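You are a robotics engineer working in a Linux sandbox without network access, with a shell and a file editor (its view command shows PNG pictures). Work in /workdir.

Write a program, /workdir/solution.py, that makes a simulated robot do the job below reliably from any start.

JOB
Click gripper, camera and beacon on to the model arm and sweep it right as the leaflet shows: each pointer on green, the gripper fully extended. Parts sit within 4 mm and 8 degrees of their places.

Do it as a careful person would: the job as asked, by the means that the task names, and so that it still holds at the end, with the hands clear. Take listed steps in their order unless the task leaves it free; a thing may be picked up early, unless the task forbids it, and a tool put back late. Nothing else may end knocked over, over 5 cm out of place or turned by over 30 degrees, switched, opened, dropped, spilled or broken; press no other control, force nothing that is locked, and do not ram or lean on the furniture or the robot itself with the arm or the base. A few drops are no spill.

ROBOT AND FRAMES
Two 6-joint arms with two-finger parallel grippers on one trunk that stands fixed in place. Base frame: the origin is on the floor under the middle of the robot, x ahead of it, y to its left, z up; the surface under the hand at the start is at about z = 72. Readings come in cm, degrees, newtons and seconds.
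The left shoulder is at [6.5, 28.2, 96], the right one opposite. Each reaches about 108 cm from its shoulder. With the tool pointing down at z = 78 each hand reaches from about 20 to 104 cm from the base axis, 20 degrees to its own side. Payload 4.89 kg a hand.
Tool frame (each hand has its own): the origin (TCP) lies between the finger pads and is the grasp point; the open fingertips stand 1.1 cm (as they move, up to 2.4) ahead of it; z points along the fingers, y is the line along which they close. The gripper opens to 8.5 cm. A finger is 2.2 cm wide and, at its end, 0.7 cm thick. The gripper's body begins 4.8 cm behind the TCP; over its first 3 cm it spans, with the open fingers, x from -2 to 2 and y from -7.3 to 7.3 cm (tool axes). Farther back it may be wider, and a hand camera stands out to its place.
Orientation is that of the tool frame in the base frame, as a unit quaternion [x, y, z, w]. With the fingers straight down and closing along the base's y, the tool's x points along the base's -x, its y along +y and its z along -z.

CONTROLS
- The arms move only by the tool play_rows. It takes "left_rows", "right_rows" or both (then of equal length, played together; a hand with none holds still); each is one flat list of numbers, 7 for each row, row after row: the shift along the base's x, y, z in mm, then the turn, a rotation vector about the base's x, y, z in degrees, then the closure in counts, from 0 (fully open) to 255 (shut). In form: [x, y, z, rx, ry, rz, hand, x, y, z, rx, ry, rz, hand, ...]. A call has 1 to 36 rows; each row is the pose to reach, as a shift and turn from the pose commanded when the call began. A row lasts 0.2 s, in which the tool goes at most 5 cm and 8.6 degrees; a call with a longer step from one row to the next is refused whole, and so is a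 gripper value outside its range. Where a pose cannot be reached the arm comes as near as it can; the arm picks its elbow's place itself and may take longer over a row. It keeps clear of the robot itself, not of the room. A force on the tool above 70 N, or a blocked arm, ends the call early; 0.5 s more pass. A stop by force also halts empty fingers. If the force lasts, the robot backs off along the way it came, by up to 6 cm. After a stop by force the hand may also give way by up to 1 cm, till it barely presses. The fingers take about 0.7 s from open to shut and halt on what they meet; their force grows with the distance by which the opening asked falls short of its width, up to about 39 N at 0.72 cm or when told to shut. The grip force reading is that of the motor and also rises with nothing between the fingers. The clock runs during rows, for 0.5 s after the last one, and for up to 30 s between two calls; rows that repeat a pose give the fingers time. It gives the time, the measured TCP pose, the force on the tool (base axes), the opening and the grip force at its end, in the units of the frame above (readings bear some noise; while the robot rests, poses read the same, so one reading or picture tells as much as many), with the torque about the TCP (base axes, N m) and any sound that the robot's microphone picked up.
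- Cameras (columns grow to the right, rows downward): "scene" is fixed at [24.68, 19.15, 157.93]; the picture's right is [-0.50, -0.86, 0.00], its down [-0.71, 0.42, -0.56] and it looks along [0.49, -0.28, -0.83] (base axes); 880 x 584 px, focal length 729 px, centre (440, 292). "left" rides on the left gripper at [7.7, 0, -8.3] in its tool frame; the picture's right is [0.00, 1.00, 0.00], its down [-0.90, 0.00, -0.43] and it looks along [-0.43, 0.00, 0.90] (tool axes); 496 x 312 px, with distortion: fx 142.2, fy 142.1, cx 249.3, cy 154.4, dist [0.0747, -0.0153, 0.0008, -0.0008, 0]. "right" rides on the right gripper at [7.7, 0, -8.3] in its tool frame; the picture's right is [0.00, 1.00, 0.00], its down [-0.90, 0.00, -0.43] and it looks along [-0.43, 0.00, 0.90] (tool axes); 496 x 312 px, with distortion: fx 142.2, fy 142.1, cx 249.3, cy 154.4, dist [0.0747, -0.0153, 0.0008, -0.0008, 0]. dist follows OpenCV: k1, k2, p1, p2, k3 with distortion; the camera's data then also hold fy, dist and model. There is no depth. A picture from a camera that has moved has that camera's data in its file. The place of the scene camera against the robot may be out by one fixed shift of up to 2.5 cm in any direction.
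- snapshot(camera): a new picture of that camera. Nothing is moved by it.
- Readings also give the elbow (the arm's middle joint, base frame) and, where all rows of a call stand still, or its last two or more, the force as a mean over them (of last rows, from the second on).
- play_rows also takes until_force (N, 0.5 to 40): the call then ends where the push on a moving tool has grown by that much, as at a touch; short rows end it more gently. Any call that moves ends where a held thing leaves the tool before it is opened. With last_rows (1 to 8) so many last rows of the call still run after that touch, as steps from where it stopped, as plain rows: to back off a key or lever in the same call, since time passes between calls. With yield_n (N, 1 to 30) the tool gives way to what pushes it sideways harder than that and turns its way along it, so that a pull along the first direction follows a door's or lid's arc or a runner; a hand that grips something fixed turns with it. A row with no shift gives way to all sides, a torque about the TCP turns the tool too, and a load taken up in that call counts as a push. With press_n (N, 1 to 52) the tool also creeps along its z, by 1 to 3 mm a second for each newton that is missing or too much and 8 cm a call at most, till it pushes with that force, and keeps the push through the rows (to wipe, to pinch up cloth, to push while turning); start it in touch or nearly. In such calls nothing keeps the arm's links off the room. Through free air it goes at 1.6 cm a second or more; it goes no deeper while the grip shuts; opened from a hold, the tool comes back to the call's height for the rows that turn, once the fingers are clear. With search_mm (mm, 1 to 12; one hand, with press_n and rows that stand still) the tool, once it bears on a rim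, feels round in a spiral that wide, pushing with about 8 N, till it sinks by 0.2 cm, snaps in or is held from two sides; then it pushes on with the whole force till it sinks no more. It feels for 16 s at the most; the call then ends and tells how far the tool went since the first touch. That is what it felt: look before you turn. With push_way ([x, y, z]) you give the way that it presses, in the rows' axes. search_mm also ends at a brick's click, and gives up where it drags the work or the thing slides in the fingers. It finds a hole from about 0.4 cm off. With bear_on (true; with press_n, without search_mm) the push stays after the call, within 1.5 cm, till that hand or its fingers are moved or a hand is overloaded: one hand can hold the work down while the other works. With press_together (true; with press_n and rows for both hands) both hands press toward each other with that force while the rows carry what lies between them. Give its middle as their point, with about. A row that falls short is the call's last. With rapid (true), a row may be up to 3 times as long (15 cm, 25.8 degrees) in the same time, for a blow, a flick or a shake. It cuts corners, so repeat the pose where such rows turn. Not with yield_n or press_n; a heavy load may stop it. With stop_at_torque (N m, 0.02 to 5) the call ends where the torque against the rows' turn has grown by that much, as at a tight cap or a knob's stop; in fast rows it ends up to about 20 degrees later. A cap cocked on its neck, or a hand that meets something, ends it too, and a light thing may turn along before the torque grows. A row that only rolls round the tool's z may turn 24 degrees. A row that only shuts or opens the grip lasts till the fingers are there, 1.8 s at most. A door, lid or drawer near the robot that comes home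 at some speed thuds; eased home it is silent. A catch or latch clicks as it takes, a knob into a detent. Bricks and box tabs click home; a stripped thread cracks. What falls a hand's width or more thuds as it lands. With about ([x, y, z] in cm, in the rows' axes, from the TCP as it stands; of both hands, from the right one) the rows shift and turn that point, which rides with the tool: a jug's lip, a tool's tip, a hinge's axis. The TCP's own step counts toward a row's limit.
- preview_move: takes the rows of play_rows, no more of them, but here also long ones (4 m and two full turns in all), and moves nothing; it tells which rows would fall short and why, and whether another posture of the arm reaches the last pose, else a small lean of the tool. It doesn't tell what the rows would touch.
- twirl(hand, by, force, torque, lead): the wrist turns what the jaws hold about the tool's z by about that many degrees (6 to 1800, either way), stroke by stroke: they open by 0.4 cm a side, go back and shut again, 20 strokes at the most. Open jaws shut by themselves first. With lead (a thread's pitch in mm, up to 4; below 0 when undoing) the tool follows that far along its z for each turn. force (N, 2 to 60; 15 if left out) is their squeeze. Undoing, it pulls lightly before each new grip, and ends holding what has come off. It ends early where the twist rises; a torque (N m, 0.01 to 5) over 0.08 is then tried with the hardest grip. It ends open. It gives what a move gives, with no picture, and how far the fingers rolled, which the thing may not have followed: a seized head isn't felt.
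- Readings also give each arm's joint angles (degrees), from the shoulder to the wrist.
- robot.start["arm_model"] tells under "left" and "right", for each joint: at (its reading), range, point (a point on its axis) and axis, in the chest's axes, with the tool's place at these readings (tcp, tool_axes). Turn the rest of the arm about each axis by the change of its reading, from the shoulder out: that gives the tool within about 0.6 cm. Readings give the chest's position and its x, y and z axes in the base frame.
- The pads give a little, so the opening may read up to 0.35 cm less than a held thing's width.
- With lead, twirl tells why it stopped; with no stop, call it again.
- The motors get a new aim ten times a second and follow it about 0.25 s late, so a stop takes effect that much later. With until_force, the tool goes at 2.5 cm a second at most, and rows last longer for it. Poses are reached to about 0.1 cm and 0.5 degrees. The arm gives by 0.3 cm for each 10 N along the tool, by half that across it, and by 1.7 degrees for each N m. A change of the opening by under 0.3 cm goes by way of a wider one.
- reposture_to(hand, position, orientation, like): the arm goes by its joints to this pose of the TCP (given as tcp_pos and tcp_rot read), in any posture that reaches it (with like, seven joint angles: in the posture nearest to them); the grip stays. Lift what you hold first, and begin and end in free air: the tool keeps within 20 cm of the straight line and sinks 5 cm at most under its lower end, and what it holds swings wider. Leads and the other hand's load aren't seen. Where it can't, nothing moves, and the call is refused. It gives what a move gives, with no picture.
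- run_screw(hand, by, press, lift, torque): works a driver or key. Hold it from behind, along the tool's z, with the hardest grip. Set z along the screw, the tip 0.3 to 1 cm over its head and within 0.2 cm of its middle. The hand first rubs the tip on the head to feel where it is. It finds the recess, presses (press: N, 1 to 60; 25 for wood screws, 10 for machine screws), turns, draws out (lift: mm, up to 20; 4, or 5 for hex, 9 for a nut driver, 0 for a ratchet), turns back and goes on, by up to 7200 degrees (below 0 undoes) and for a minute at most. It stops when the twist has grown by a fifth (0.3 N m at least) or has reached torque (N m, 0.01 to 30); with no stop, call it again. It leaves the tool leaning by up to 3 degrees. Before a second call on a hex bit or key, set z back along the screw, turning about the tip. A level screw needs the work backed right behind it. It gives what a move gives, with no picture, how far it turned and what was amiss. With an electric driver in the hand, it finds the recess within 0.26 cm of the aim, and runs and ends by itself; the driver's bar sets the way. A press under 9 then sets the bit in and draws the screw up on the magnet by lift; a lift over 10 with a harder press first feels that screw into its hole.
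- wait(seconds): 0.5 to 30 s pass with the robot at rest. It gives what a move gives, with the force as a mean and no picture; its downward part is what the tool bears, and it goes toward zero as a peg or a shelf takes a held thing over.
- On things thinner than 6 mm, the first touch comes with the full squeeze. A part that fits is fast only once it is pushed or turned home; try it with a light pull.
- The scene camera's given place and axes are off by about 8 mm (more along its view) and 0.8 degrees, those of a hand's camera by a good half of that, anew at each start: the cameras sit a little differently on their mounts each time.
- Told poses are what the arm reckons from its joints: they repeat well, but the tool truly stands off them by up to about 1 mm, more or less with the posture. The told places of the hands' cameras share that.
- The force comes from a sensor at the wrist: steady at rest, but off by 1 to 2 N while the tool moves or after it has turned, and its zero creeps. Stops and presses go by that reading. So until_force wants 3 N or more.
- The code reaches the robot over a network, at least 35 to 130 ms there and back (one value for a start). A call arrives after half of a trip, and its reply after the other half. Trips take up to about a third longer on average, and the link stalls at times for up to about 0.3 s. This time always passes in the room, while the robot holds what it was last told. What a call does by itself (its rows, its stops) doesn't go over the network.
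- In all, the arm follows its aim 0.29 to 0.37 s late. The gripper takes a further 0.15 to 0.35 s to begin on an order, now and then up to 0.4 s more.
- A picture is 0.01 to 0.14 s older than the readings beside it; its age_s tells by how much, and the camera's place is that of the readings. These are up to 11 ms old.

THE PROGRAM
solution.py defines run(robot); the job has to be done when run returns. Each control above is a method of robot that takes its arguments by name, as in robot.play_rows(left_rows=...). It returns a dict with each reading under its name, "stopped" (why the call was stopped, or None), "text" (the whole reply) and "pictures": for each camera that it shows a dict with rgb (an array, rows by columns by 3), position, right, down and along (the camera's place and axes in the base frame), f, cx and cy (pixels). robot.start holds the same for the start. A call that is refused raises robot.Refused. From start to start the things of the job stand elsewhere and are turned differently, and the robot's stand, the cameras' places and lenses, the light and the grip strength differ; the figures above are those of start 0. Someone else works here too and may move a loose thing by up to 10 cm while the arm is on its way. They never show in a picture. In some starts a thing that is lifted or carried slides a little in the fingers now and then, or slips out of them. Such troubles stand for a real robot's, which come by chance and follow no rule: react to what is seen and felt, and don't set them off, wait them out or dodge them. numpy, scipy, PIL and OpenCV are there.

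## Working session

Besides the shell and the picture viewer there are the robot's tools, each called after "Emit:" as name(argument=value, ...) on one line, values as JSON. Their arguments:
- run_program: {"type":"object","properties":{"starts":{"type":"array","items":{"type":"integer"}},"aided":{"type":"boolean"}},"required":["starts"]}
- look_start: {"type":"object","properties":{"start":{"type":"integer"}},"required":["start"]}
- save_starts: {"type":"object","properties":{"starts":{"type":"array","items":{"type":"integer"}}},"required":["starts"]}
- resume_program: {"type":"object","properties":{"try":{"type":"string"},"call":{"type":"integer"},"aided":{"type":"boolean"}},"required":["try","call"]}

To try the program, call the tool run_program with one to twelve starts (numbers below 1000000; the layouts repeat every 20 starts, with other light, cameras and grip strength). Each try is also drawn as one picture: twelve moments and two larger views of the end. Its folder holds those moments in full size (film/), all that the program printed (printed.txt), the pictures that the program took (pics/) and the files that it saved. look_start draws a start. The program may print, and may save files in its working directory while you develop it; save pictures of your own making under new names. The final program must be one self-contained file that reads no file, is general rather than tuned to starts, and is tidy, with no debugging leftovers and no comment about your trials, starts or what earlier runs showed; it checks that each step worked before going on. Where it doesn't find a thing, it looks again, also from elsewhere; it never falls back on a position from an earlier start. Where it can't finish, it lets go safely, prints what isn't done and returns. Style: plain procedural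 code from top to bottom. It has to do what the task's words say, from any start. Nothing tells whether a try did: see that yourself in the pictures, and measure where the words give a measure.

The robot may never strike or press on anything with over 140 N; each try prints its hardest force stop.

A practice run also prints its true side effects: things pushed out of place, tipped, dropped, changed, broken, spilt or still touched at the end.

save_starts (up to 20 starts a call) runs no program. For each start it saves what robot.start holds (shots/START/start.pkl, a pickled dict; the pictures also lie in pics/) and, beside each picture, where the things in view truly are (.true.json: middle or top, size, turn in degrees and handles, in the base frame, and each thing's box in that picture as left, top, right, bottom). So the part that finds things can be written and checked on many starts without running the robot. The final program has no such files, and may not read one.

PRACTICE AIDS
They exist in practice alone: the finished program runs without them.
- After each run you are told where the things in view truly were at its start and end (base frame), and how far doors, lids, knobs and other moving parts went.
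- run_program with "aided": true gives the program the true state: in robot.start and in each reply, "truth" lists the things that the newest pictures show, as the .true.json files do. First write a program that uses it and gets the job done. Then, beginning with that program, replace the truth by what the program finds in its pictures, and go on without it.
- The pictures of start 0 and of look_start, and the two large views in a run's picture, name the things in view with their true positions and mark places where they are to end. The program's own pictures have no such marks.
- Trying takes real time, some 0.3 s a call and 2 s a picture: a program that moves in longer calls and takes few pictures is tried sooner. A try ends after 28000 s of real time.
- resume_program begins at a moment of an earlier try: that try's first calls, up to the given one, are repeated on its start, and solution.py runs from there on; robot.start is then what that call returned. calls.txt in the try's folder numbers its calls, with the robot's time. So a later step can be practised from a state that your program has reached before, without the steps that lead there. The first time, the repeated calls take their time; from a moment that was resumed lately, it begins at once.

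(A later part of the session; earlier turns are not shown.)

Emit:
run_program(starts=[0,17,4,19], aided=true)

```text
start 0: the program ran to its end; ended at 950 s after 387 calls; force stops 0; side effects: none; picture: runs/017_start0/film.png
truly, at the start (base frame, cm): beacon middle [61.7, 14.3, 73.9], turned -30.0 degrees; model gripper middle [62.5, 3.1, 74.2], turned -49.0 degrees; model camera middle [77.6, 5.2, 73.9], turned 107.0 degrees; turret middle [72.5, -13.7, 81.0], turned to -45.0 degrees (shut -45.0, open 0.0); upper arm middle [77.8, -8.4, 82.5], turned to -90.0 degrees (shut -90.0, open 45.0); slide middle [85.2, -1.0, 86.9], slid to -0.0 (shut 0.0, open 3.0); forearm middle [84.0, -2.2, 82.5], turned to -0.0 degrees (shut 0.0, open 110.0); wrist middle [85.8, -0.4, 84.7], turned to 90.0 degrees (shut -30.0, open 90.0); parts block middle [74.6, 2.9, 72.6], turned -75.0 degrees; arm leaflet middle [96.9, 9.8, 85.3], turned -75.0 degrees
truly, at the end (base frame, cm): beacon middle [67.7, -9.2, 75.1], turned 148.0 degrees; model gripper middle [72.5, -33.3, 93.1], turned 0.0 degrees; model camera middle [72.5, -28.3, 97.7], turned 180.0 degrees; wrist middle [72.5, -26.1, 96.0], turned to 46.3 degrees (shut -30.0, open 90.0); slide middle [72.5, -30.8, 93.8], slid to 3.0 (shut 0.0, open 3.0); forearm middle [72.5, -22.3, 95.0], turned to 43.5 degrees (shut 0.0, open 110.0); upper arm middle [72.5, -15.8, 89.7], turned to 16.3 degrees (shut -90.0, open 45.0); turret middle [72.5, -13.7, 81.0], turned to 0.0 degrees (shut -45.0, open 0.0)
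truly, parts that move: turret turns from -45 (shut) to 0 (open) degrees: -45 at the start, -45 to 0 on the way, 0 at the end; upper arm turns from -90 (shut) to 45 (open) degrees: -90 at the start, -90 to 16.3 on the way, 16.3 at the end; slide slides from 0 (shut) to 30 (open) mm: -0 at the start, -0 to 30 on the way, 30 at the end; forearm turns from 0 (shut) to 110 (open) degrees: -0 at the start, -0 to 44.8 on the way, 43.5 at the end; wrist turns from -30 (shut) to 90 (open) degrees: 90 at the start, 46.3 to 90 on the way, 46.3 at the end
 tilt0/0
[143]   there True 0.49 d[-0.04  0.07 -0.08] dyaw1 tilt0/0
[145]   there True 0.32 d[-0.05  0.04 -0.08] dyaw1 tilt0/0
[147] pick camera True left w 2.17 2.21 tilt12
[147]   travel failed left [87.32  1.15 91.46] [55.9  -2.19 79.32]
   [150] stopped in row 12 (left hand): the force on the tool changed by as muc None
[150] set_down [56.   -2.   71.95]
[156] locate camera 0.52 d[-0.03  0.01 -0.02] dyaw36 tilt92/90
[171] mount right True 0.76 [ 0.16 -0.06  0.74] db[0.05 0.01 0.  ] yaw-0.3 j[-45.    0.   -0.   89.5  -0. ] dj[-0.11 -0.03  0.17 -0.09  0.04]
[175]   there True 0.48 d[ 0.09  0.02 -0.02] dyaw36 tilt92/90
[177]   there True 0.34 d[ 0.1   0.04 -0.02] dyaw34 tilt92/90
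[180] pick camera False right w 1.95 3.59 tilt35
[186] locate camera 0.62 d[0.14 0.   0.02] dyaw-0 tilt91/90
[191]   there True 0.49 d[0.16 0.01 0.02] dyaw-1 tilt91/90
[193] pick camera True right w 2.17 2.24 tilt47
[199] set_down [56. -2. 72.]
[205] locate camera 0.64 d[0.1  0.03 0.04] dyaw-1 tilt0/0
[212] pick camera True right w 2.17 2.21 tilt12
   [221] None snap
[221] push (True, 0.0) left [ 0.04 -0.    0.02] Fz [-0.5, -0.2, 3.7] F [-0.8  0.2  3.7]
[236] locate beacon 0.55 d[ 0.09 -0.    0.07] dyaw32 tilt0/0
[241]   there True 0.37 d[ 0.11 -0.07  0.08] dyaw32 tilt0/0
[243] pick beacon True right w 2.13 2.16 tilt4
   [253] None snap
[253] push (True, 0.0) left [-0.12  0.02  0.05] Fz [2.3, 7.0, 1.1, 7.1] F [-6.3 -2.7  7.1]
[274] stroke turret right 0.0 op [2.24, 2.24] dF [1, 1, 2, 1, 0, 0]
[281]    turret db[-0.   -0.02  0.06] yaw-0.5 j[-1.3  0.  -0.  89.5 -0. ] dj[-0.09 -0.3   0.22  0.11  0.04]
[294] stroke elbow right 45.0 op [2.08, 2.08] dF [0, 3, 2, 3, 1, 1]
[302]    elbow db[ 0.06 -0.03  0.02] yaw-0.2 j[-0.3  0.3 44.8 89.5 -0. ] dj[-0.28  0.4   0.28 -0.77 -0.1 ]
[315] stroke wrist right 45.0 op [2.39, 2.39] dF [1, 2, 2, 1, 1, 1]
[322]    wrist db[ 0.04 -0.06  0.03] yaw-0.3 j[-0.2   0.   43.2  48.2   0.14] dj[-0.11  0.1  -0.75  0.44  0.08]
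[337] stroke shoulder right 105.0 op [2.24, 2.29, 2.24, 2.24] dF [1, 4, 5, 5, 5, 5, 3, 2, 3]
[344]    shoulder db[ 0.14 -0.06 -0.  ] yaw-0.4 j[ -1.5  105.    43.3   48.4    0.12] dj[ 0.23 -0.12  0.11 -0.39 -0.15]
[355] stroke slide right 3.0 op [2.37, 2.37] dF [0, 3, 3, 4, 0, 0]
[364]    slide db[ 0.05 -0.08  0.1 ] yaw0.1 j[  0.  106.3  43.5  46.3   3. ] dj[-0.2   0.18  0.32 -0.46 -0.11]
[387] end db[ 0.1  -0.08  0.09] yaw-0.1 j[  0.  106.3  43.5  46.3   3. ] dj[-0.19  0.31 -0.17 -0.26 -0.03] ['gripper', 'camera', 'beacon'] cpu 93
Done.

start 17: the program ran to its end; ended at 852 s after 370 calls; force stops 0; side effects: none; picture: runs/017_start17/film.png
truly, at the start (base frame, cm): beacon middle [70.7, 15.9, 73.1], turned -42.0 degrees; model gripper middle [73.4, -1.2, 74.2], turned -118.0 degrees; model camera middle [74.6, 3.7, 73.9], turned 99.0 degrees; turret middle [72.5, -13.7, 81.0], turned to -45.0 degrees (shut -45.0, open 0.0); upper arm middle [77.8, -8.4, 82.5], turned to -90.0 degrees (shut -90.0, open 45.0); parts block middle [64.2, 8.1, 72.6], turned -91.0 degrees; slide middle [85.2, -1.0, 86.9], slid to -0.0 (shut 0.0, open 3.0); forearm middle [84.0, -2.2, 82.5], turned to -0.0 degrees (shut 0.0, open 110.0); wrist middle [85.8, -0.4, 84.7], turned to 90.0 degrees (shut -30.0, open 90.0)
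truly, at the end (base frame, cm): beacon middle [70.7, 15.9, 73.1], turned -42.0 degrees; model gripper middle [85.2, -0.9, 89.5], turned -45.0 degrees; model camera middle [56.0, 0.1, 73.9], turned 0.0 degrees; turret middle [72.5, -13.7, 81.0], turned to -44.8 degrees (shut -45.0, open 0.0); parts block middle [64.2, 8.1, 72.6], turned -91.0 degrees
truly, parts that move: turret turns from -45 (shut) to 0 (open) degrees: -45 at the start, -45 to -44.8 on the way, -44.8 at the end; upper arm turns from -90 (shut) to 45 (open) degrees: -90 at the start, -90 to -90 on the way, -90 at the end; slide slides from 0 (shut) to 30 (open) mm: -0 at the start, -0 to -0 on the way, -0 at the end; forearm turns from 0 (shut) to 110 (open) degrees: -0 at the start, -0 to -0 on the way, -0 at the end; wrist turns from -30 (shut) to 90 (open) degrees: 90 at the start, 90 to 90 on the way, 90 at the end
2.04]
[207] locate camera 0.78 d[-0.01 -0.    0.04] dyaw-0 tilt0/0
[215] pick camera True left w 2.17 2.21 tilt12
[215]   travel failed left [87.23  1.04 91.53] [56.   -0.15 79.46]
[220] set_down [56.   -0.   72.04]
[226] locate camera 0.76 d[-0.01 -0.07 -0.01] dyaw1 tilt0/0
[233] pick camera True left w 2.17 2.21 tilt12
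[233]   travel failed left [87.23  1.04 91.47] [55.93 -0.1  79.38]
[238] set_down [56.   -0.   72.04]
[244] locate camera 0.75 d[-0.01 -0.07 -0.01] dyaw0 tilt0/0
[250]   there True 0.48 d[ 0.01 -0.11 -0.02] dyaw0 tilt0/0
[252] pick camera True left w 2.17 2.21 tilt12
[252]   travel failed left [87.21  1.02 91.53] [55.97 -0.13 79.42]
[257] set_down [56.   -0.   72.04]
[263] locate camera 0.74 d[ 0.01 -0.07  0.01] dyaw0 tilt0/0
[270] pick camera True left w 2.17 2.21 tilt12
[270]   travel failed left [87.18  0.99 91.56] [55.9  -0.12 79.4 ]
[275] set_down [56.   -0.   72.04]
[281] locate camera 0.76 d[-0.01  0.   -0.02] dyaw1 tilt0/0
[289] pick camera True left w 2.17 2.21 tilt12
[289]   travel failed left [87.23  1.04 91.51] [55.91 -0.17 79.43]
[294] set_down [56.   -0.   72.04]
[300] locate camera 0.73 d[-0.03 -0.09  0.03] dyaw-0 tilt0/0
[305]   there True 0.43 d[-0.03 -0.09  0.03] dyaw-0 tilt0/0
[307] pick camera True left w 2.17 2.21 tilt12
[307]   travel failed left [87.18  0.99 91.48] [55.94  0.17 79.45]
   [310] stopped in row 14 (left hand): the force on the tool changed by as muc None
[312] set_down [56.   -0.   72.04]
[318] locate camera 0.77 d[-0.06 -0.08 -0.01] dyaw0 tilt0/0
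[326] pick camera True left w 2.17 2.21 tilt12
[326]   travel failed left [87.19  1.   91.49] [55.94 -0.21 79.34]
[331] set_down [56.   -0.   72.04]
[337] locate camera 0.78 d[-0.04 -0.06 -0.  ] dyaw-0 tilt0/0
[345] pick camera True left w 2.17 2.21 tilt12
[345]   travel failed left [87.2   1.01 91.52] [55.98  0.06 79.41]
[350] set_down [56.   -0.   72.04]
[356] locate camera 0.74 d[ 0.01 -0.06  0.02] dyaw-0 tilt0/0
[362]   there True 0.49 d[ 0.04 -0.06  0.01] dyaw0 tilt0/0
[364] pick camera True left w 2.17 2.21 tilt12
[364]   travel failed left [87.18  0.99 91.51] [55.94 -0.15 79.44]
[369] set_down [56.   -0.   72.04]
Stopped: the camera does not click on
[370] end db[-0.06 -0.07  0.04] yaw0.2 j[-44.8   0.   -0.   90.   -0. ] dj[-0.36 -0.14  0.16 -0.43  0.02] ['gripper'] cpu 89
Not done: the camera is not clicked on; the beacon is not clicked on; the turret is not set; the elbow is not set; the wrist is not set; the shoulder is not set; the slide is not set

start 4: the program ran to its end; ended at 658 s after 259 calls; force stops 0; side effects: none; picture: runs/017_start4/film.png
truly, at the start (base frame, cm): beacon middle [70.3, 19.6, 74.1], turned -115.0 degrees; model gripper middle [68.7, -0.7, 74.2], turned 49.0 degrees; model camera middle [75.0, 7.4, 73.9], turned -88.0 degrees; turret middle [72.5, -13.7, 81.0], turned to -45.0 degrees (shut -45.0, open 0.0); parts block middle [69.0, 16.9, 72.6], turned -115.0 degrees; upper arm middle [77.8, -8.4, 82.5], turned to -90.0 degrees (shut -90.0, open 45.0); slide middle [85.2, -1.0, 86.9], slid to -0.0 (shut 0.0, open 3.0); wrist middle [85.8, -0.4, 84.7], turned to 90.0 degrees (shut -30.0, open 90.0); forearm middle [84.0, -2.2, 82.5], turned to -0.0 degrees (shut 0.0, open 110.0)
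truly, at the end (base frame, cm): beacon middle [67.7, -9.2, 75.1], turned -168.0 degrees; model gripper middle [72.4, -33.1, 93.1], turned 0.0 degrees; model camera middle [72.4, -28.1, 97.7], turned 180.0 degrees; wrist middle [72.4, -25.9, 96.1], turned to 47.0 degrees (shut -30.0, open 90.0); slide middle [72.4, -30.6, 93.9], slid to 3.0 (shut 0.0, open 3.0); forearm middle [72.5, -22.1, 95.1], turned to 44.0 degrees (shut 0.0, open 110.0); upper arm middle [72.5, -15.7, 89.8], turned to 15.4 degrees (shut -90.0, open 45.0); turret middle [72.5, -13.7, 81.0], turned to -0.3 degrees (shut -45.0, open 0.0); parts block middle [69.0, 16.9, 72.6], turned -115.0 degrees
truly, parts that move: turret turns from -45 (shut) to 0 (open) degrees: -45 at the start, -45 to 0 on the way, -0.3 at the end; upper arm turns from -90 (shut) to 45 (open) degrees: -90 at the start, -90 to 15.4 on the way, 15.4 at the end; slide slides from 0 (shut) to 30 (open) mm: -0 at the start, -0 to 30 on the way, 30 at the end; wrist turns from -30 (shut) to 90 (open) degrees: 90 at the start, 47 to 90 on the way, 47 at the end; forearm turns from 0 (shut) to 110 (open) degrees: -0 at the start, -0 to 45 on the way, 44 at the end
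[13] survey [102.52  12.7   85.65]
[27] mount left True 0.81 [ 0.   -0.03  0.11] db[-0.02 -0.01 -0.07] yaw-0.1 j[-45.   0.  -0.  90.  -0.] dj[-0.   -0.15  0.24 -0.17  0.04]
[33] locate gripper 0.78 d[-0.07 -0.03 -0.06] dyaw-0 tilt0/0
[41] pick gripper True left w 2.96 3.01 tilt8
   [51] None snap
[51] push (True, 0.0) left [ 0.01 -0.02 -0.06] Fz [-0.2, 0.4, 1.2, 3.9] F [ 0.7 -0.4  3.9]
[65] locate camera 0.81 d[-0.02 -0.02 -0.06] dyaw0 tilt1/0
[72] pick camera True left w 2.17 2.2 tilt12
   [81] None snap
[81] push (True, 0.0) left [ 0.04 -0.04 -0.02] Fz [-0.3, -0.4, 2.9] F [-1.8  0.2  2.9]
[95] locate beacon 0.73 d[-0.04 -0.01  0.11] dyaw-67 tilt0/0
[101]   there True 0.48 d[-0.08 -0.02  0.12] dyaw-67 tilt0/0
[103] pick beacon True left w 2.13 2.16 tilt4
   [112] None snap
[112] push (True, 0.0) left [-0.07 -0.01  0.13] Fz [0.5, 0.0, 0.4, 4.3] F [-1.5  1.   4.3]
[132] stroke turret left 0.0 op [2.23, 2.23] dF [1, 4, 2, 3, 2, 2]
[138]    turret db[-0.04 -0.03 -0.05] yaw-0.0 j[-0.4  0.  -0.  89.5 -0. ] dj[-0.01 -0.06  0.14 -0.25  0.02]
[150] stroke elbow left 45.0 op [2.03, 2.09] dF [0, 2, 1, 4, 1, 1]
[156]    elbow db[-0.04 -0.04 -0.1 ] yaw0.0 j[ 0.   0.2 45.  89.5 -0. ] dj[-0.07  0.14  0.11 -0.59 -0.03]
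[168] stroke wrist left 45.0 op [2.39, 2.39] dF [0, 5, 3, 5, 3, 4]
[175]    wrist db[-0.03 -0.03 -0.06] yaw-0.0 j[ 0.    0.   43.7  48.5   0.04] dj[-0.1  -0.17  0.38 -0.19  0.01]
[192] mount right True 0.73 [-0.02 -0.13  0.75] db[-0.06  0.12  0.08] yaw0.4 j[ 0.    0.   43.7  48.5   0.04] dj[ 0.05 -0.25  0.64 -0.29 -0.02]
[207] stroke shoulder right 105.0 op [2.29, 2.29, 2.29, 2.29] dF [0, 7, 7, 4, 5, 2, 1, 5, 5]
[214]    shoulder db[-0.12  0.03  0.01] yaw0.4 j[ -1.9  104.3   43.8   48.8    0.03] dj[-0.06 -0.35  0.24 -0.48 -0.05]
[227] stroke slide right 3.0 op [2.39, 2.39] dF [1, 4, 4, 4, 0, 0]
[233]    slide db[-0.14  0.1   0.02] yaw0.3 j[ -0.3 105.4  44.   47.    3. ] dj[ 0.12 -0.07  0.02 -0.34 -0.07]
[259] end db[-0.15  0.09  0.03] yaw0.3 j[ -0.3 105.4  44.   47.    3. ] dj[ 0.08  0.01 -0.05 -0.06 -0.11] ['gripper', 'camera', 'beacon'] cpu 52
Done.

start 19: the program ran to its end; ended at 421 s after 169 calls; force stops 0; side effects: none; picture: runs/017_start19/film.png
truly, at the start (base frame, cm): beacon middle [80.9, 14.3, 73.9], turned 143.0 degrees; model gripper middle [59.3, -16.8, 74.2], turned 69.0 degrees; model camera middle [77.8, -4.8, 73.9], turned 165.0 degrees; turret middle [77.5, -23.7, 81.0], turned to -45.0 degrees (shut -45.0, open 0.0); parts block middle [73.5, 2.3, 72.6], turned -90.0 degrees; upper arm middle [82.8, -18.4, 82.5], turned to -90.0 degrees (shut -90.0, open 45.0)
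truly, at the end (base frame, cm): beacon middle [72.7, -19.2, 75.1], turned 50.0 degrees; model gripper middle [77.5, -13.2, 93.5], turned 180.0 degrees; model camera middle [77.5, -8.9, 93.5], turned 0.0 degrees; forearm middle [77.5, -9.4, 87.4], turned to 45.0 degrees (shut 0.0, open 110.0); slide middle [77.5, -11.4, 91.7], slid to -0.0 (shut 0.0, open 3.0); wrist middle [77.5, -9.3, 90.7], turned to 90.0 degrees (shut -30.0, open 90.0); upper arm middle [77.5, -16.2, 82.5], turned to -89.7 degrees (shut -90.0, open 45.0); turret middle [77.5, -23.7, 81.0], turned to -0.1 degrees (shut -45.0, open 0.0); parts block middle [73.5, 2.3, 72.6], turned -90.0 degrees; arm leaflet middle [102.2, -0.8, 85.3], turned -102.0 degrees
truly, parts that move: turret turns from -45 (shut) to 0 (open) degrees: -45 at the start, -45 to 0 on the way, -0.1 at the end; upper arm turns from -90 (shut) to 45 (open) degrees: -90 at the start, -90 to -89.7 on the way, -89.7 at the end; slide slides from 0 (shut) to 30 (open) mm: -0 at the start, -0 to -0 on the way, -0 at the end; wrist turns from -30 (shut) to 90 (open) degrees: 90 at the start, 89.9 to 90 on the way, 90 at the end; forearm turns from 0 (shut) to 110 (open) degrees: -0 at the start, -0 to 45 on the way, 45 at the end
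[13] survey [106.51  -0.82  85.92]
[29] mount left True 0.81 [-0.18 -0.14  0.53] db[ 0.02 -0.02 -0.06] yaw0.4 j[-45.   0.  -0.  90.  -0.] dj[-0.09 -0.15  0.15  0.13  0.07]
[36] locate gripper 0.72 d[ 0.03  0.06 -0.01] dyaw-0 tilt1/0
[50] mount right True 0.7 [-0.01  0.63  0.7 ] db[ 0.   -0.04  0.04] yaw-0.2 j[-45.   0.  -0.  90.  -0.] dj[-0.01  0.09  0.16 -0.19  0.  ]
[58] pick gripper True right w 2.15 2.21 tilt8
   [67] None snap
[67] push (True, 0.0) left [ 0.03  0.08 -0.04] Fz [0.0, 0.1, 1.7, 4.2] F [1.  0.8 4.2]
[80] locate camera 0.55 d[ 0.03 -0.06  0.05] dyaw-0 tilt1/0
[88] pick camera True right w 2.17 2.21 tilt12
   [97] None snap
[97] push (True, 0.0) left [ 0.07  0.08 -0.08] Fz [-0.2, 2.4, 0.3] F [4.4 2.9 0.3]
[112] locate beacon 0.72 d[-0.05  0.08  0.07] dyaw41 tilt1/0
[118]   there True 0.49 d[ 0.02 -0.01  0.08] dyaw41 tilt1/0
[120] pick beacon True left w 2.13 2.11 tilt4
   [129] None snap
[129] push (True, 0.0) left [-0.   -0.01  0.05] Fz [0.3, 0.2, 0.3, 2.5] F [-0.8  1.1  2.5]
[150] stroke turret left 0.0 op [2.27, 2.27] dF [2, 3, 4, 2, 0, 1]
[157]    turret db[ 0.06  0.01 -0.03] yaw0.3 j[-0.   0.  -0.  89.9 -0. ] dj[ 0.13  0.02 -0.18  0.49  0.01]
[169] stroke elbow left 45.0 op [2.05, 2.08] dF [0, 3, 2, 4, 0, 0]
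[169]   model False 0 0.0 db[ 0.08  0.08 -0.01] yaw0.2 j[-0.1  0.3 45.  90.  -0. ] dj[-0.05 -0.66  0.47 -0.07 -0.02]
Stopped: the model or its leaflet is nowhere to be seen
[169]   travel failed left [ 44.  29. 106.] [ 71.38 -12.35  86.74]
Stopped: the left hand finds no way back
Not done: the wrist is not set; the shoulder is not set; the slide is not set
```

```bash
cd /workdir/w; ls; wc -l src/*; cat src/00_head.py src/10_frames.py src/20_things.py
```

```text
D.pkl
__pycache__
a.png
all0.png
all1.png
all2.png
all3.png
b.png
build.py
c.png
calib.py
calib2.py
calib3.py
camgr.py
cases.pkl
dbg1.py
dbg2.py
dbg3.py
dev.py
devrun.py
ed.py
geo.py
holds.py
hooks.py
kin.py
leaf0.png
load.py
model0.png
mont.py
o.png
o1.txt
o2.txt
ov.py
p1.txt
p2.txt
plan_test.py
replay.py
rest.py
rp.py
show.py
slips.py
src
t.py
tr.py
truth.txt
   20 src/00_head.py
  116 src/10_frames.py
  104 src/20_things.py
  105 src/30_pictures.py
  112 src/40_arms.py
  113 src/50_moves.py
  261 src/60_finding.py
  137 src/70_looking.py
  186 src/80_plans.py
  318 src/90_steps.py
 1472 total
"""Clicks three parts on to a model arm and sets its joints as its leaflet shows.

Everything is found with the hand cameras: colours give a rough place, and outlines fitted to the
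edges in close pictures give the exact one. Lengths are in cm, angles in degrees, frames 4 x 4.
"""
from functools import lru_cache
from itertools import combinations, product
from types import SimpleNamespace

import cv2
import numpy as np
from numpy.linalg import inv, norm
from scipy.spatial import ConvexHull
from scipy.spatial.transform import Rotation


class Stuck(Exception):
    """A step cannot be carried out."""


# ---------------------------------------------------------------- frames and solids

X, Y, Z = np.eye(3)


def frame(shift=(0, 0, 0), turn=(0, 0, 0)):
    """A 4 x 4 frame from a shift and a rotation vector."""
    out = np.eye(4)
    out[:3, :3] = cv2.Rodrigues(np.radians(np.array(turn, float)))[0]
    out[:3, 3] = shift
    return out


def spin(axis, angle):
    return frame(turn=np.asarray(axis) * angle)


def carry(pose, points):
    return np.asarray(points) @ pose[:3, :3].T + pose[:3, 3]


def unit(vector):
    return vector / np.maximum(norm(vector, axis=-1, keepdims=True), 1e-9)


def dot(a, b):
    return (a * b).sum(-1)


def difference(start, end):
    """The shift and the rotation vector that lead from one frame to another."""
    turn = Rotation.from_matrix(end[:3, :3] @ start[:3, :3].T)
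    return end[:3, 3] - start[:3, 3], turn.as_rotvec(degrees=True)


def straight(start, end, step=1.0):
    """Frames along the line between two frames, about a step apart."""
    shift, turn = difference(start, end)
    count = int(max(norm(shift) / step, norm(turn) / (3 * step))) + 1
    return [frame(start[:3, 3] + shift * k / count, turn * k / count) @ frame(-start[:3, 3]) @ start
            for k in range(1, count + 1)]


def solid(colour, points):
    """A convex body, kept both as its corners and as its bounding planes."""
    points = np.array(points, float)
    planes = np.unique(ConvexHull(points).equations.round(6), axis=0)
    centre = points.mean(0)
    return SimpleNamespace(colour=colour, points=points, planes=planes, centre=centre,
                           radius=norm(points - centre, axis=1).max())


def span(extent):
    return extent if isinstance(extent, tuple) else (-extent / 2, extent / 2)


def block(colour, x, y, z, bevel=0.0):
    """A box; each extent is a (from, to) pair or a width about zero."""
    corners = np.array(list(product(span(x), span(y), span(z))), float)
    inward = bevel * np.sign(corners.mean(0) - corners)
    return solid(colour, np.unique(np.vstack([corners + inward * (1 - axis) for axis in np.eye(3)]), axis=0))


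def ring(width, level, centre=(0, 0)):
    angle = np.arange(24) * np.pi / 12
    return np.c_[centre[0] + width * 0.503 * np.cos(angle),
                 centre[1] + width * 0.503 * np.sin(angle), np.full(24, level)]


def post(colour, width, z, centre=(0, 0)):
    """A cylinder along z."""
    return solid(colour, np.vstack([ring(width, level, centre) for level in span(z)]))


def disc(colour, width, x, centre=(0, 0)):
    """A cylinder along x."""
    return solid(colour, post(colour, width, x, centre).points[:, [2, 0, 1]])


def rod(colour, width, y):
    """A cylinder along y."""
    return solid(colour, post(colour, width, y).points[:, [1, 2, 0]])


def dome(colour, width, z):
    """A cylinder along z with a round top."""
    rings = [ring(width * np.cos(a), z[1] - width / 2 * (1 - np.sin(a))) for a in np.radians([0, 20, 40, 60, 80])]
    return solid(colour, np.vstack(rings + [ring(width, z[0])]))


def placed(pieces):
    """The solids of (frame, solids) pairs, each moved to its frame."""
    out = []
    for pose, solids in pieces:
        back = inv(pose)
        out += [SimpleNamespace(colour=s.colour, points=carry(pose, s.points), planes=s.planes @ back,
                                centre=carry(pose, s.centre), radius=s.radius) for s in solids]
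    return out


def first_hit(solids, rays):
    """For each ray from the origin the index of the first solid that it meets, or -1, and how squarely it does."""
    rays = unit(rays)
    depth, index, square = np.full(len(rays), np.inf), np.full(len(rays), -1), np.ones(len(rays))
    for k, body in enumerate(solids):
        near = np.flatnonzero(body.centre @ body.centre - (rays @ body.centre) ** 2 < body.radius ** 2)
        if len(near):
            slope = rays[near] @ body.planes[:, :3].T + 1e-12
            reach = -body.planes[:, 3] / slope
            face = np.arange(len(near)), np.where(slope < 0, reach, -np.inf).argmax(1)
            enter = reach[face]
            hit = (enter > 0) & (enter < np.where(slope > 0, reach, np.inf).min(1)) & (enter < depth[near])
            depth[near[hit]], index[near[hit]], square[near[hit]] = enter[hit], k, -slope[face][hit]
    return index, square


# ---------------------------------------------------------------- the model arm, its parts and the robot's hand

def dial(width):
    return [disc("grey", width - 0.05, 1.56), disc("blue", width, (0.78, 1.69)), disc("blue", width, (-1.69, -0.78)),
            disc("white", width - 0.21, (-1.72, -1.69)), disc("red", 0.78, (-1.93, -1.69))]


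def mirrored(body):
    return [body, solid(body.colour, body.points * [-1, -1, 1])]


UPPER_TUBE, FOREARM_TUBE = rod("grey", 2.3, (0, 9.5)), rod("grey", 2.13, (0, 8.5))
BARREL, COLLAR = post("grey", 2.1, (0, 3.77)), post("green", 2.38, (3.8, 4.82))
# The solids of base, turret, upper arm, forearm, wrist and slide, each in its link's frame.
LINKS = [
    [block("grey", (-8, 7), (-29.5, 7.5), (0, 1.2)), block("white", 10, (-28, -15.85), (1.2, 17.85)),
     disc("black", 5.75, (-5.2, -4), (-21.55, 9.43)), post("grey", 6.8, (1.2, 1.8)), post("blue", 4.69, (1.8, 6)),
     post("black", 2.33, (1.2, 2.2), (-4.8, 4.5)),
     *[post("black", 0.9, (1.2, 1.38), screw) for screw in product((-7.11, 6.12), (6.59, -28.64))]],
    [post("grey", 4.98, (6, 7.35)), *mirrored(block("blue", (0.77, 1.6), 2.2, (7.35, 10.5)))],
    [*dial(4.27), UPPER_TUBE],
    [*dial(3.88), FOREARM_TUBE],
    [*dial(3.51), BARREL, block("black", 2.1, (1.95, 4.04), (1.71, 2.59)), block("black", 2.1, (0.8, 1.95), (1.71, 1.98))],
    [COLLAR, post("grey", 1.2, (0.7, 3.8)), block("grey", 0.9, 0.9, (4.8, 5.6))],
]
# Coloured spots by which the model is first found: colour, link, place.
LANDMARKS = [("blue", 0, (0, 0, 4)), ("black", 0, (-4.8, 4.5, 2)), ("black", 0, (-5.2, -21.55, 9.43)),
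             ("blue", 2, (0, 0, 0)), ("blue", 3, (0, 0, 0)), ("blue", 4, (0, 0, 0)), ("green", 5, (0, 0, 4.4))]
# Joint k carries link k + 1. The model comes packed flat; on green, the joints stand at GOAL.
JOINTS = ["turret", "shoulder", "elbow", "wrist", "slide"]
PACKED = np.array([-45.0, 0.0, 0.0, 90.0, 0.0])
GOAL = np.array([0.0, 105.0, 45.0, 45.0, 3.0])
TOLERANCE = np.array([4.0, 4.0, 4.0, 4.0, 0.2])
# How far a joint is led in one row, and how far past its goal so that it surely gets there.
PACE = np.array([2.0, 2.0, 2.0, 2.0, 0.15])
OVERRUN = np.array([0.0, 1.0, 1.0, 2.0, 0.15])
LEAFLET_ORDER = ["turret", "elbow", "wrist", "shoulder", "slide"]

# A part's frame lies in its foot. It is pinched between two heights (band) of faces so wide (face), with the pads
# set off sideways by one of its shifts; widths gives its width for each roll of the hand. It goes on to its seat
# by depth, and fits there again after each turn by symmetry.
PARTS = {
    "gripper": SimpleNamespace(
        solids=[block("black", 2.15, 2.15, (0, 1)), block("black", 2.15, 2.96, (1, 2.22), 0.14),
                *mirrored(block("white", 1, (0.9, 1.33), (2.12, 4.4), 0.07)),
                *mirrored(block("black", 0.82, (0.79, 0.9), (3.3, 4.3)))],
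        colour="black", middle=1.4, band=(1.35, 2.22), widths={0: 2.96, 90: 2.15, 180: 2.96, 270: 2.15},
        face=1.9, shifts=(0,), symmetry=180, link=5, seat=frame((0, 0, 4.8)), depth=0.8),
    "camera": SimpleNamespace(
        solids=[block("black", 1, 1, (0, 0.62)), block("yellow", 2.17, 1.95, (0.62, 2.8), 0.14),
                post("black", 1.46, (2.8, 3.78))],
        colour="yellow", middle=1.8, band=(1.35, 2.8), widths={0: 1.95, 90: 2.17, 180: 1.95, 270: 2.17},
        face=1.9, shifts=(0, -0.25, 0.25, -0.45, 0.45, -0.7, 0.7), symmetry=180, link=4, seat=frame((0, 3, 2)), depth=0.6),
    "beacon": SimpleNamespace(
        solids=[post("black", 1.25, (0, 1)), post("black", 2.33, (1, 1.6)), dome("orange", 2.13, (1.6, 3.85))],
        colour="orange", middle=2.6, band=(1.62, 2.8), widths=dict.fromkeys(range(0, 360, 30), 2.13),
        face=0.3, shifts=(0,), symmetry=30, link=0, seat=frame((-4.8, 4.5, 1.2)), depth=1.0),
}
# The leaflet leans back from its lower edge, which lies along y.
LEAFLET_WIDTH, LEAFLET_TOP = 42.0, np.array([13.5, 0.0, 26.5])
# The hand's widest opening, how much wider than a thing it opens, and from how far it closes in on it.
FULLY_OPEN, SPARE, STANDOFF = 8.5, 1.6, 5.0


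def link_frames(base, joints):
    turret = base @ spin(Z, joints[0])
    upper = turret @ frame((0, 0, 10.5), X * joints[1])
    fore = upper @ frame((0, 9.5, 0), X * joints[2])
    wrist = fore @ frame((0, 8.5, 0), X * (joints[3] - 90))
    return np.array([base, turret, upper, fore, wrist, wrist @ frame(Z * joints[4])])


def corners_of(name):
    return np.vstack([s.points for s in PARTS[name].solids])


def fingertip(opening):
    """How far the fingertips stand ahead of the TCP."""
    return 1.1 + 0.93 * (np.sqrt(5.715 ** 2 - (opening / 2 - 0.5) ** 2) - 4.31)


@lru_cache(maxsize=None)
def hand_solids(opening):
    """Pads, fingers, palm and boxes of the hand in the tool frame."""
    tip, side = fingertip(opening), opening / 2
    linkage = [(side + 0.2, tip - 3.8), (side + 3.2, tip - 4.3), (7.3, -7.5), (6.5, -9.5), (0.7, -8)]
    return [*mirrored(block("black", 2.2, (side, side + 0.7), (tip - 3.75, tip))),
            *mirrored(block("hand", 1.5, (side + 0.7, side + 1.6), (tip - 3.9, tip - 0.6))),
            *mirrored(solid("hand", [(x, y, z) for x in (-1.95, 1.95) for y, z in linkage])),
            block("hand", 4, 7.4, (-8, -4.8)), block("hand", (-5.2, -3), 4, (-12.3, -8))]


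@lru_cache(maxsize=None)
def hand_balls(opening):
    """The hand as rows of x, y, z and radius, with a margin on all but the fingers."""
    balls = [(0, 0, z, 4.8) for z in (-11, -15, -19)] + [(x, 0, -9.8, 3.4) for x in (4.5, 8.2)]
    for body, margin in zip(hand_solids(opening), (0, 0, 0, 0, 0.05, 0.05, 0.4, 0.6)):
        points = np.vstack([np.linspace(a, b, int(norm(b - a) / 0.6) + 2) for a, b in combinations(body.points, 2)])
        points = points[np.argsort(-norm(points - body.centre, axis=1))]
        points = points[np.unique((points / (0.6 + 6 * min(margin, 0.15))).round(), axis=0, return_index=True)[1]]
        balls += [(*point, margin) for point in points]
    return np.array(balls)
```

```bash
cd /workdir/w; cat src/40_arms.py src/50_moves.py
```

```text
# ---------------------------------------------------------------- the robot's reach and clearance

def measure_arm(start, side):
    """The link lengths of one of the robot's arms."""
    model = start["arm_model"][side]
    foot, shoulder, _, elbow, knuckle, bent, flange = np.array(model["point"])
    across, link = np.array(model["axis"][1]), np.array(model["axis"][5])
    wrist = bent + link * dot(flange - bent, link)
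    return SimpleNamespace(foot=foot + start["chest position"], upper=norm(np.cross(elbow - shoulder, across)),
                           fore=norm(np.cross(knuckle - elbow, across)), offset=dot(bent - foot, across),
                           link=norm(wrist - bent), hand=norm(model["tcp"] - wrist))


def posture(arm, tools):
    """The arm's heading, rise, bend, pitch, swing and roll (radians) for tool frames; NaN out of reach."""
    along = tools[..., :3, 2]
    wrist = tools[..., :3, 3] - arm.hand * along - arm.foot
    with np.errstate(invalid="ignore"):
        heading = np.arctan2(wrist[..., 1], wrist[..., 0]) - np.arcsin(arm.offset / norm(wrist[..., :2], axis=-1))
        ahead = np.cos(heading)[..., None] * X + np.sin(heading)[..., None] * Y
        side = np.cross(Z, ahead)
        link = unit(np.cross(along, side))
        knuckle = wrist - arm.link * link - arm.offset * side
        bend = np.arccos((dot(knuckle, knuckle) - arm.upper ** 2 - arm.fore ** 2) / (2 * arm.upper * arm.fore))
        rise = (np.arctan2(knuckle[..., 2], dot(knuckle, ahead))
                + np.arctan2(arm.fore * np.sin(bend), arm.upper + arm.fore * np.cos(bend)))
        return np.stack([heading, rise, bend, np.arctan2(link[..., 2], dot(link, ahead)), np.arcsin(dot(along, side)),
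                         np.arctan2(dot(tools[..., :3, 1], link), -dot(tools[..., :3, 0], link))], -1)


def skeleton(arm, angles):
    """The tool frames of postures, and points along the forearm and wrist."""
    heading, rise, bend, pitch, swing, roll = np.moveaxis(angles, -1, 0)[..., None]
    ahead = np.cos(heading) * X + np.sin(heading) * Y
    side = np.cross(Z, ahead)
    elbow = arm.foot + arm.upper * (np.cos(rise) * ahead + np.sin(rise) * Z)
    knuckle = elbow + arm.fore * (np.cos(rise - bend) * ahead + np.sin(rise - bend) * Z)
    link = np.cos(pitch) * ahead + np.sin(pitch) * Z
    bent = knuckle + arm.offset * side
    wrist = bent + arm.link * link
    along = np.cos(swing) * np.cross(side, link) + np.sin(swing) * side
    closing = np.sin(roll) * link + np.cos(roll) * np.cross(link, along)
    tools = np.broadcast_to(np.eye(4), angles.shape[:-1] + (4, 4)).copy()
    tools[..., :3, :] = np.stack([np.cross(closing, along), closing, along, wrist + arm.hand * along], -1)
    bones = [np.linspace(elbow, knuckle, 7), np.linspace(knuckle, bent, 3), np.linspace(bent, wrist + 2 * link, 3)]
    return tools, np.moveaxis(np.concatenate(bones), 0, -2)


def strain(arm, tools):
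    """How awkward tool frames are for the arm; infinite where it cannot hold them."""
    _, _, bend, pitch, swing, roll = np.moveaxis(np.degrees(posture(arm, tools)), -1, 0)
    loads = np.maximum([(34 - bend) / 19, (bend - 135) / 20, (abs(swing) - 35) / 30, (abs(roll) - 135) / 33,
                        (pitch - 45) / 40, (-pitch - 20) / 35], 0)
    return np.where((loads <= 1).all(0), (loads ** 2).sum(0), np.inf)


def least_gap(points, radii, solids):
    """The least distance, up to 4 cm, from each set of balls to the solids."""
    flat, radii = points.reshape(-1, 3), np.broadcast_to(radii, points.shape[:-1]).ravel()
    gaps, squares, limit = np.full(len(flat), 4.0), dot(flat, flat), radii + 4
    low, high = flat.min(0), flat.max(0)
    for body in solids:
        if norm(body.centre - np.clip(body.centre, low, high)) < body.radius + limit.max():
            near = np.flatnonzero(squares - 2 * flat @ body.centre + body.centre @ body.centre < (body.radius + limit) ** 2)
            outside = (body.planes[:, :3] @ flat[near].T + body.planes[:, 3:]).max(0)
            gaps[near] = np.minimum(gaps[near], outside - radii[near])
    return gaps.reshape(points.shape[:-1]).min(-1)


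def clearance(arm, tools, balls, solids):
    """The least distance from the solids to the arm and the balls that ride on the tool, for each tool frame."""
    tools = np.asarray(tools)
    points = balls[:, :3] @ tools[..., :3, :3].swapaxes(-1, -2) + tools[..., None, :3, 3]
    bones = skeleton(arm, posture(arm, tools))[1]
    if not np.isfinite(bones).all():
        return np.full(tools.shape[:-2], -np.inf)
    return np.minimum(least_gap(points, balls[:, 3], solids), least_gap(bones, 6.8, solids))


def model_solids(cell, without=()):
    """The solids of each link with the parts that sit on it."""
    links = [list(solids) for solids in LINKS]
    for name in cell.seated:
        links[PARTS[name].link] += placed([(PARTS[name].seat, PARTS[name].solids)])
    return [[s for s in solids if not any(s is other for other in without)] for solids in links]


def seat_of(cell, name):
    return link_frames(cell.base, cell.joints)[PARTS[name].link] @ PARTS[name].seat


def loose_solids(cell, but=None):
    return placed([(pose, PARTS[name].solids) for name, pose in cell.loose.items() if name != but])


def standing_model(cell, without=()):
    return [] if cell.base is None else placed(zip(link_frames(cell.base, cell.joints), model_solids(cell, without)))


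def room(cell):
    """The table, the leaflet, and the space far to either side of the model, of which nothing is known."""
    out = [block("table", (15, 150), 240, (cell.table - 20, cell.table))] + cell.leaflet
    if cell.base is not None:
        out += placed([(frame(cell.base[:3, 3]), [block("table", (-30, 80), y, (0, 120)) for y in ((76, 150), (-150, -76))])])
    return out


def obstacles(cell, but=None):
    """Everything that stands in the way, but for one loose part."""
    return room(cell) + loose_solids(cell, but) + standing_model(cell)


# ---------------------------------------------------------------- moving

def take_readings(cell, reply):
    cell.reply = reply
    for side, hand in cell.hands.items():
        hand.tool = frame(reply[side + "_tcp_pos"], Rotation.from_quat(reply[side + "_tcp_rot"]).as_rotvec(degrees=True))
        hand.opening, hand.force = reply[side + "_opening"], np.array(reply[side + "_ft_force"])


def follow(cell, hand, tools, **options):
    """Plays tool frames as rows and rests on the last one. False if the move was stopped."""
    tools = list(tools) + [tools[-1]]
    for first in range(0, len(tools), 26):
        stretch = tools[first:first + 26]
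        rows = [float(value) for shift, turn in (difference(hand.aim, tool) for tool in stretch)
                for value in (*shift * 10, *turn, hand.closure)]
        take_readings(cell, cell.robot.play_rows(**{hand.side + "_rows": rows}, **options))
        if cell.reply["stopped"]:
            hand.aim = hand.tool
            return False
        hand.aim = stretch[-1]
    return True


def move(cell, hand, goal, step=1.0, **options):
    return follow(cell, hand, straight(hand.aim, goal, step), **options)


def set_opening(hand, opening):
    """The fingers go to this opening with the next move."""
    hand.closure = int(np.clip((8.53 - opening) / 0.0336, 0, 255))


def work_fingers(cell, hand, opening):
    set_opening(hand, opening)
    follow(cell, hand, [hand.aim] * 3)


def arrived(hand):
    """Whether the tool stands where it was sent; if it does not, its aim is taken from where it stands."""
    shift, turn = difference(hand.tool, hand.aim)
    if norm(shift) < 0.25 and norm(turn) < 1.2:
        return True
    hand.aim = hand.tool
    return False


def swept(arm, ends):
    """Tool frames one row apart along the arm's joint motion between two frames, eased at both ends."""
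    fine = np.linspace(*posture(arm, ends), 60)
    steps = np.diff(skeleton(arm, fine)[0], axis=0)
    rows = np.maximum(norm(steps[:, :3, 3], axis=1) / 2.6, norm(steps[:, :3, :3], axis=(1, 2)) / 0.13)
    gone = np.r_[0, np.cumsum(rows + 1e-9)]
    speed = np.arange(int(gone[-1]) + 3)
    speed = np.minimum(np.minimum(speed + 1, speed[::-1] + 1), 3)
    marks = np.cumsum(speed) / speed.sum() * gone[-1]
    return skeleton(arm, np.array([np.interp(marks, gone, column) for column in fine.T]).T)[0]


def load_balls(hand):
    """The hand's balls at its wider opening, with the part that it holds."""
    balls = hand_balls(round(max(hand.opening, 8.53 - 0.0336 * hand.closure), 1))
    if hand.held:
        points = carry(hand.hold, corners_of(hand.held))
        balls = np.vstack([balls, np.c_[points, np.full(len(points), 0.1)]])
    return balls


def route(cell, hand, goal, margin):
    """A way to the goal that keeps clear of everything, or None.

    At either end the tool is drawn back along its fingers, lifted and taken toward the robot as far as is needed."""
    solids, balls = obstacles(cell) + hand.neighbour, load_balls(hand)
    ends = np.array([hand.aim, goal])
    if clearance(hand.arm, goal, balls, solids) < margin:
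        return None
    tight = clearance(hand.arm, ends, balls, solids)

    def station(end, back, up, inward):
        return frame(Z * up + unit((hand.arm.foot - ends[end, :3, 3]) * [1, 1, 0]) * inward) @ ends[end] @ frame(-Z * back)

    @lru_cache(maxsize=None)
    def leg(first, second):
        pair = np.array([station(*first), station(*second)])
        if not np.isfinite(posture(hand.arm, pair)).all():
            return None
        tools = swept(hand.arm, pair)
        away = norm(tools[:, None, :3, 3] - ends[:, :3, 3], axis=-1)
        needed = np.minimum((np.minimum(0.6 * tight, tight - 0.25) + 0.15 * away).min(1), 2.2)
        return list(tools) if (clearance(hand.arm, tools, balls, solids) > needed).all() else None

    exits = [(back, *lift) for back in (0, 4, 9) for lift in ((0, 0), (5, 0), (5, 4), (11, 0), (11, 7), (18, 10), (27, 15))]
    for out, into in sorted(product(exits, exits), key=np.sum):
        stops = [(0, 0, 0, 0), (0, out[0], 0, 0), (0, *out), (1, *into), (1, into[0], 0, 0), (1, 0, 0, 0)]
        legs = [pair for pair in zip(stops, stops[1:]) if pair[0] != pair[1]]
        if all(leg(*pair) for pair in sorted(legs, key=lambda pair: pair[0][0] != pair[1][0])):
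            return [tool for pair in legs for tool in leg(*pair)]
    return None


def travel(cell, hand, goal, margin=0.1):
    """Goes through free air to a goal with at least this much room. False if there is no way, or the move was stopped."""
    tools = route(cell, hand, goal, margin)
    if tools is None or not follow(cell, hand, tools):
        return False
    return arrived(hand) or (norm(goal - hand.aim) < 2 and move(cell, hand, goal) and arrived(hand))


def park(cell, hand):
    if norm(hand.aim - hand.home) > 1 and not any(travel(cell, hand, hand.home) for _ in range(2)):
        raise Stuck(f"the {hand.side} hand finds no way back")
```

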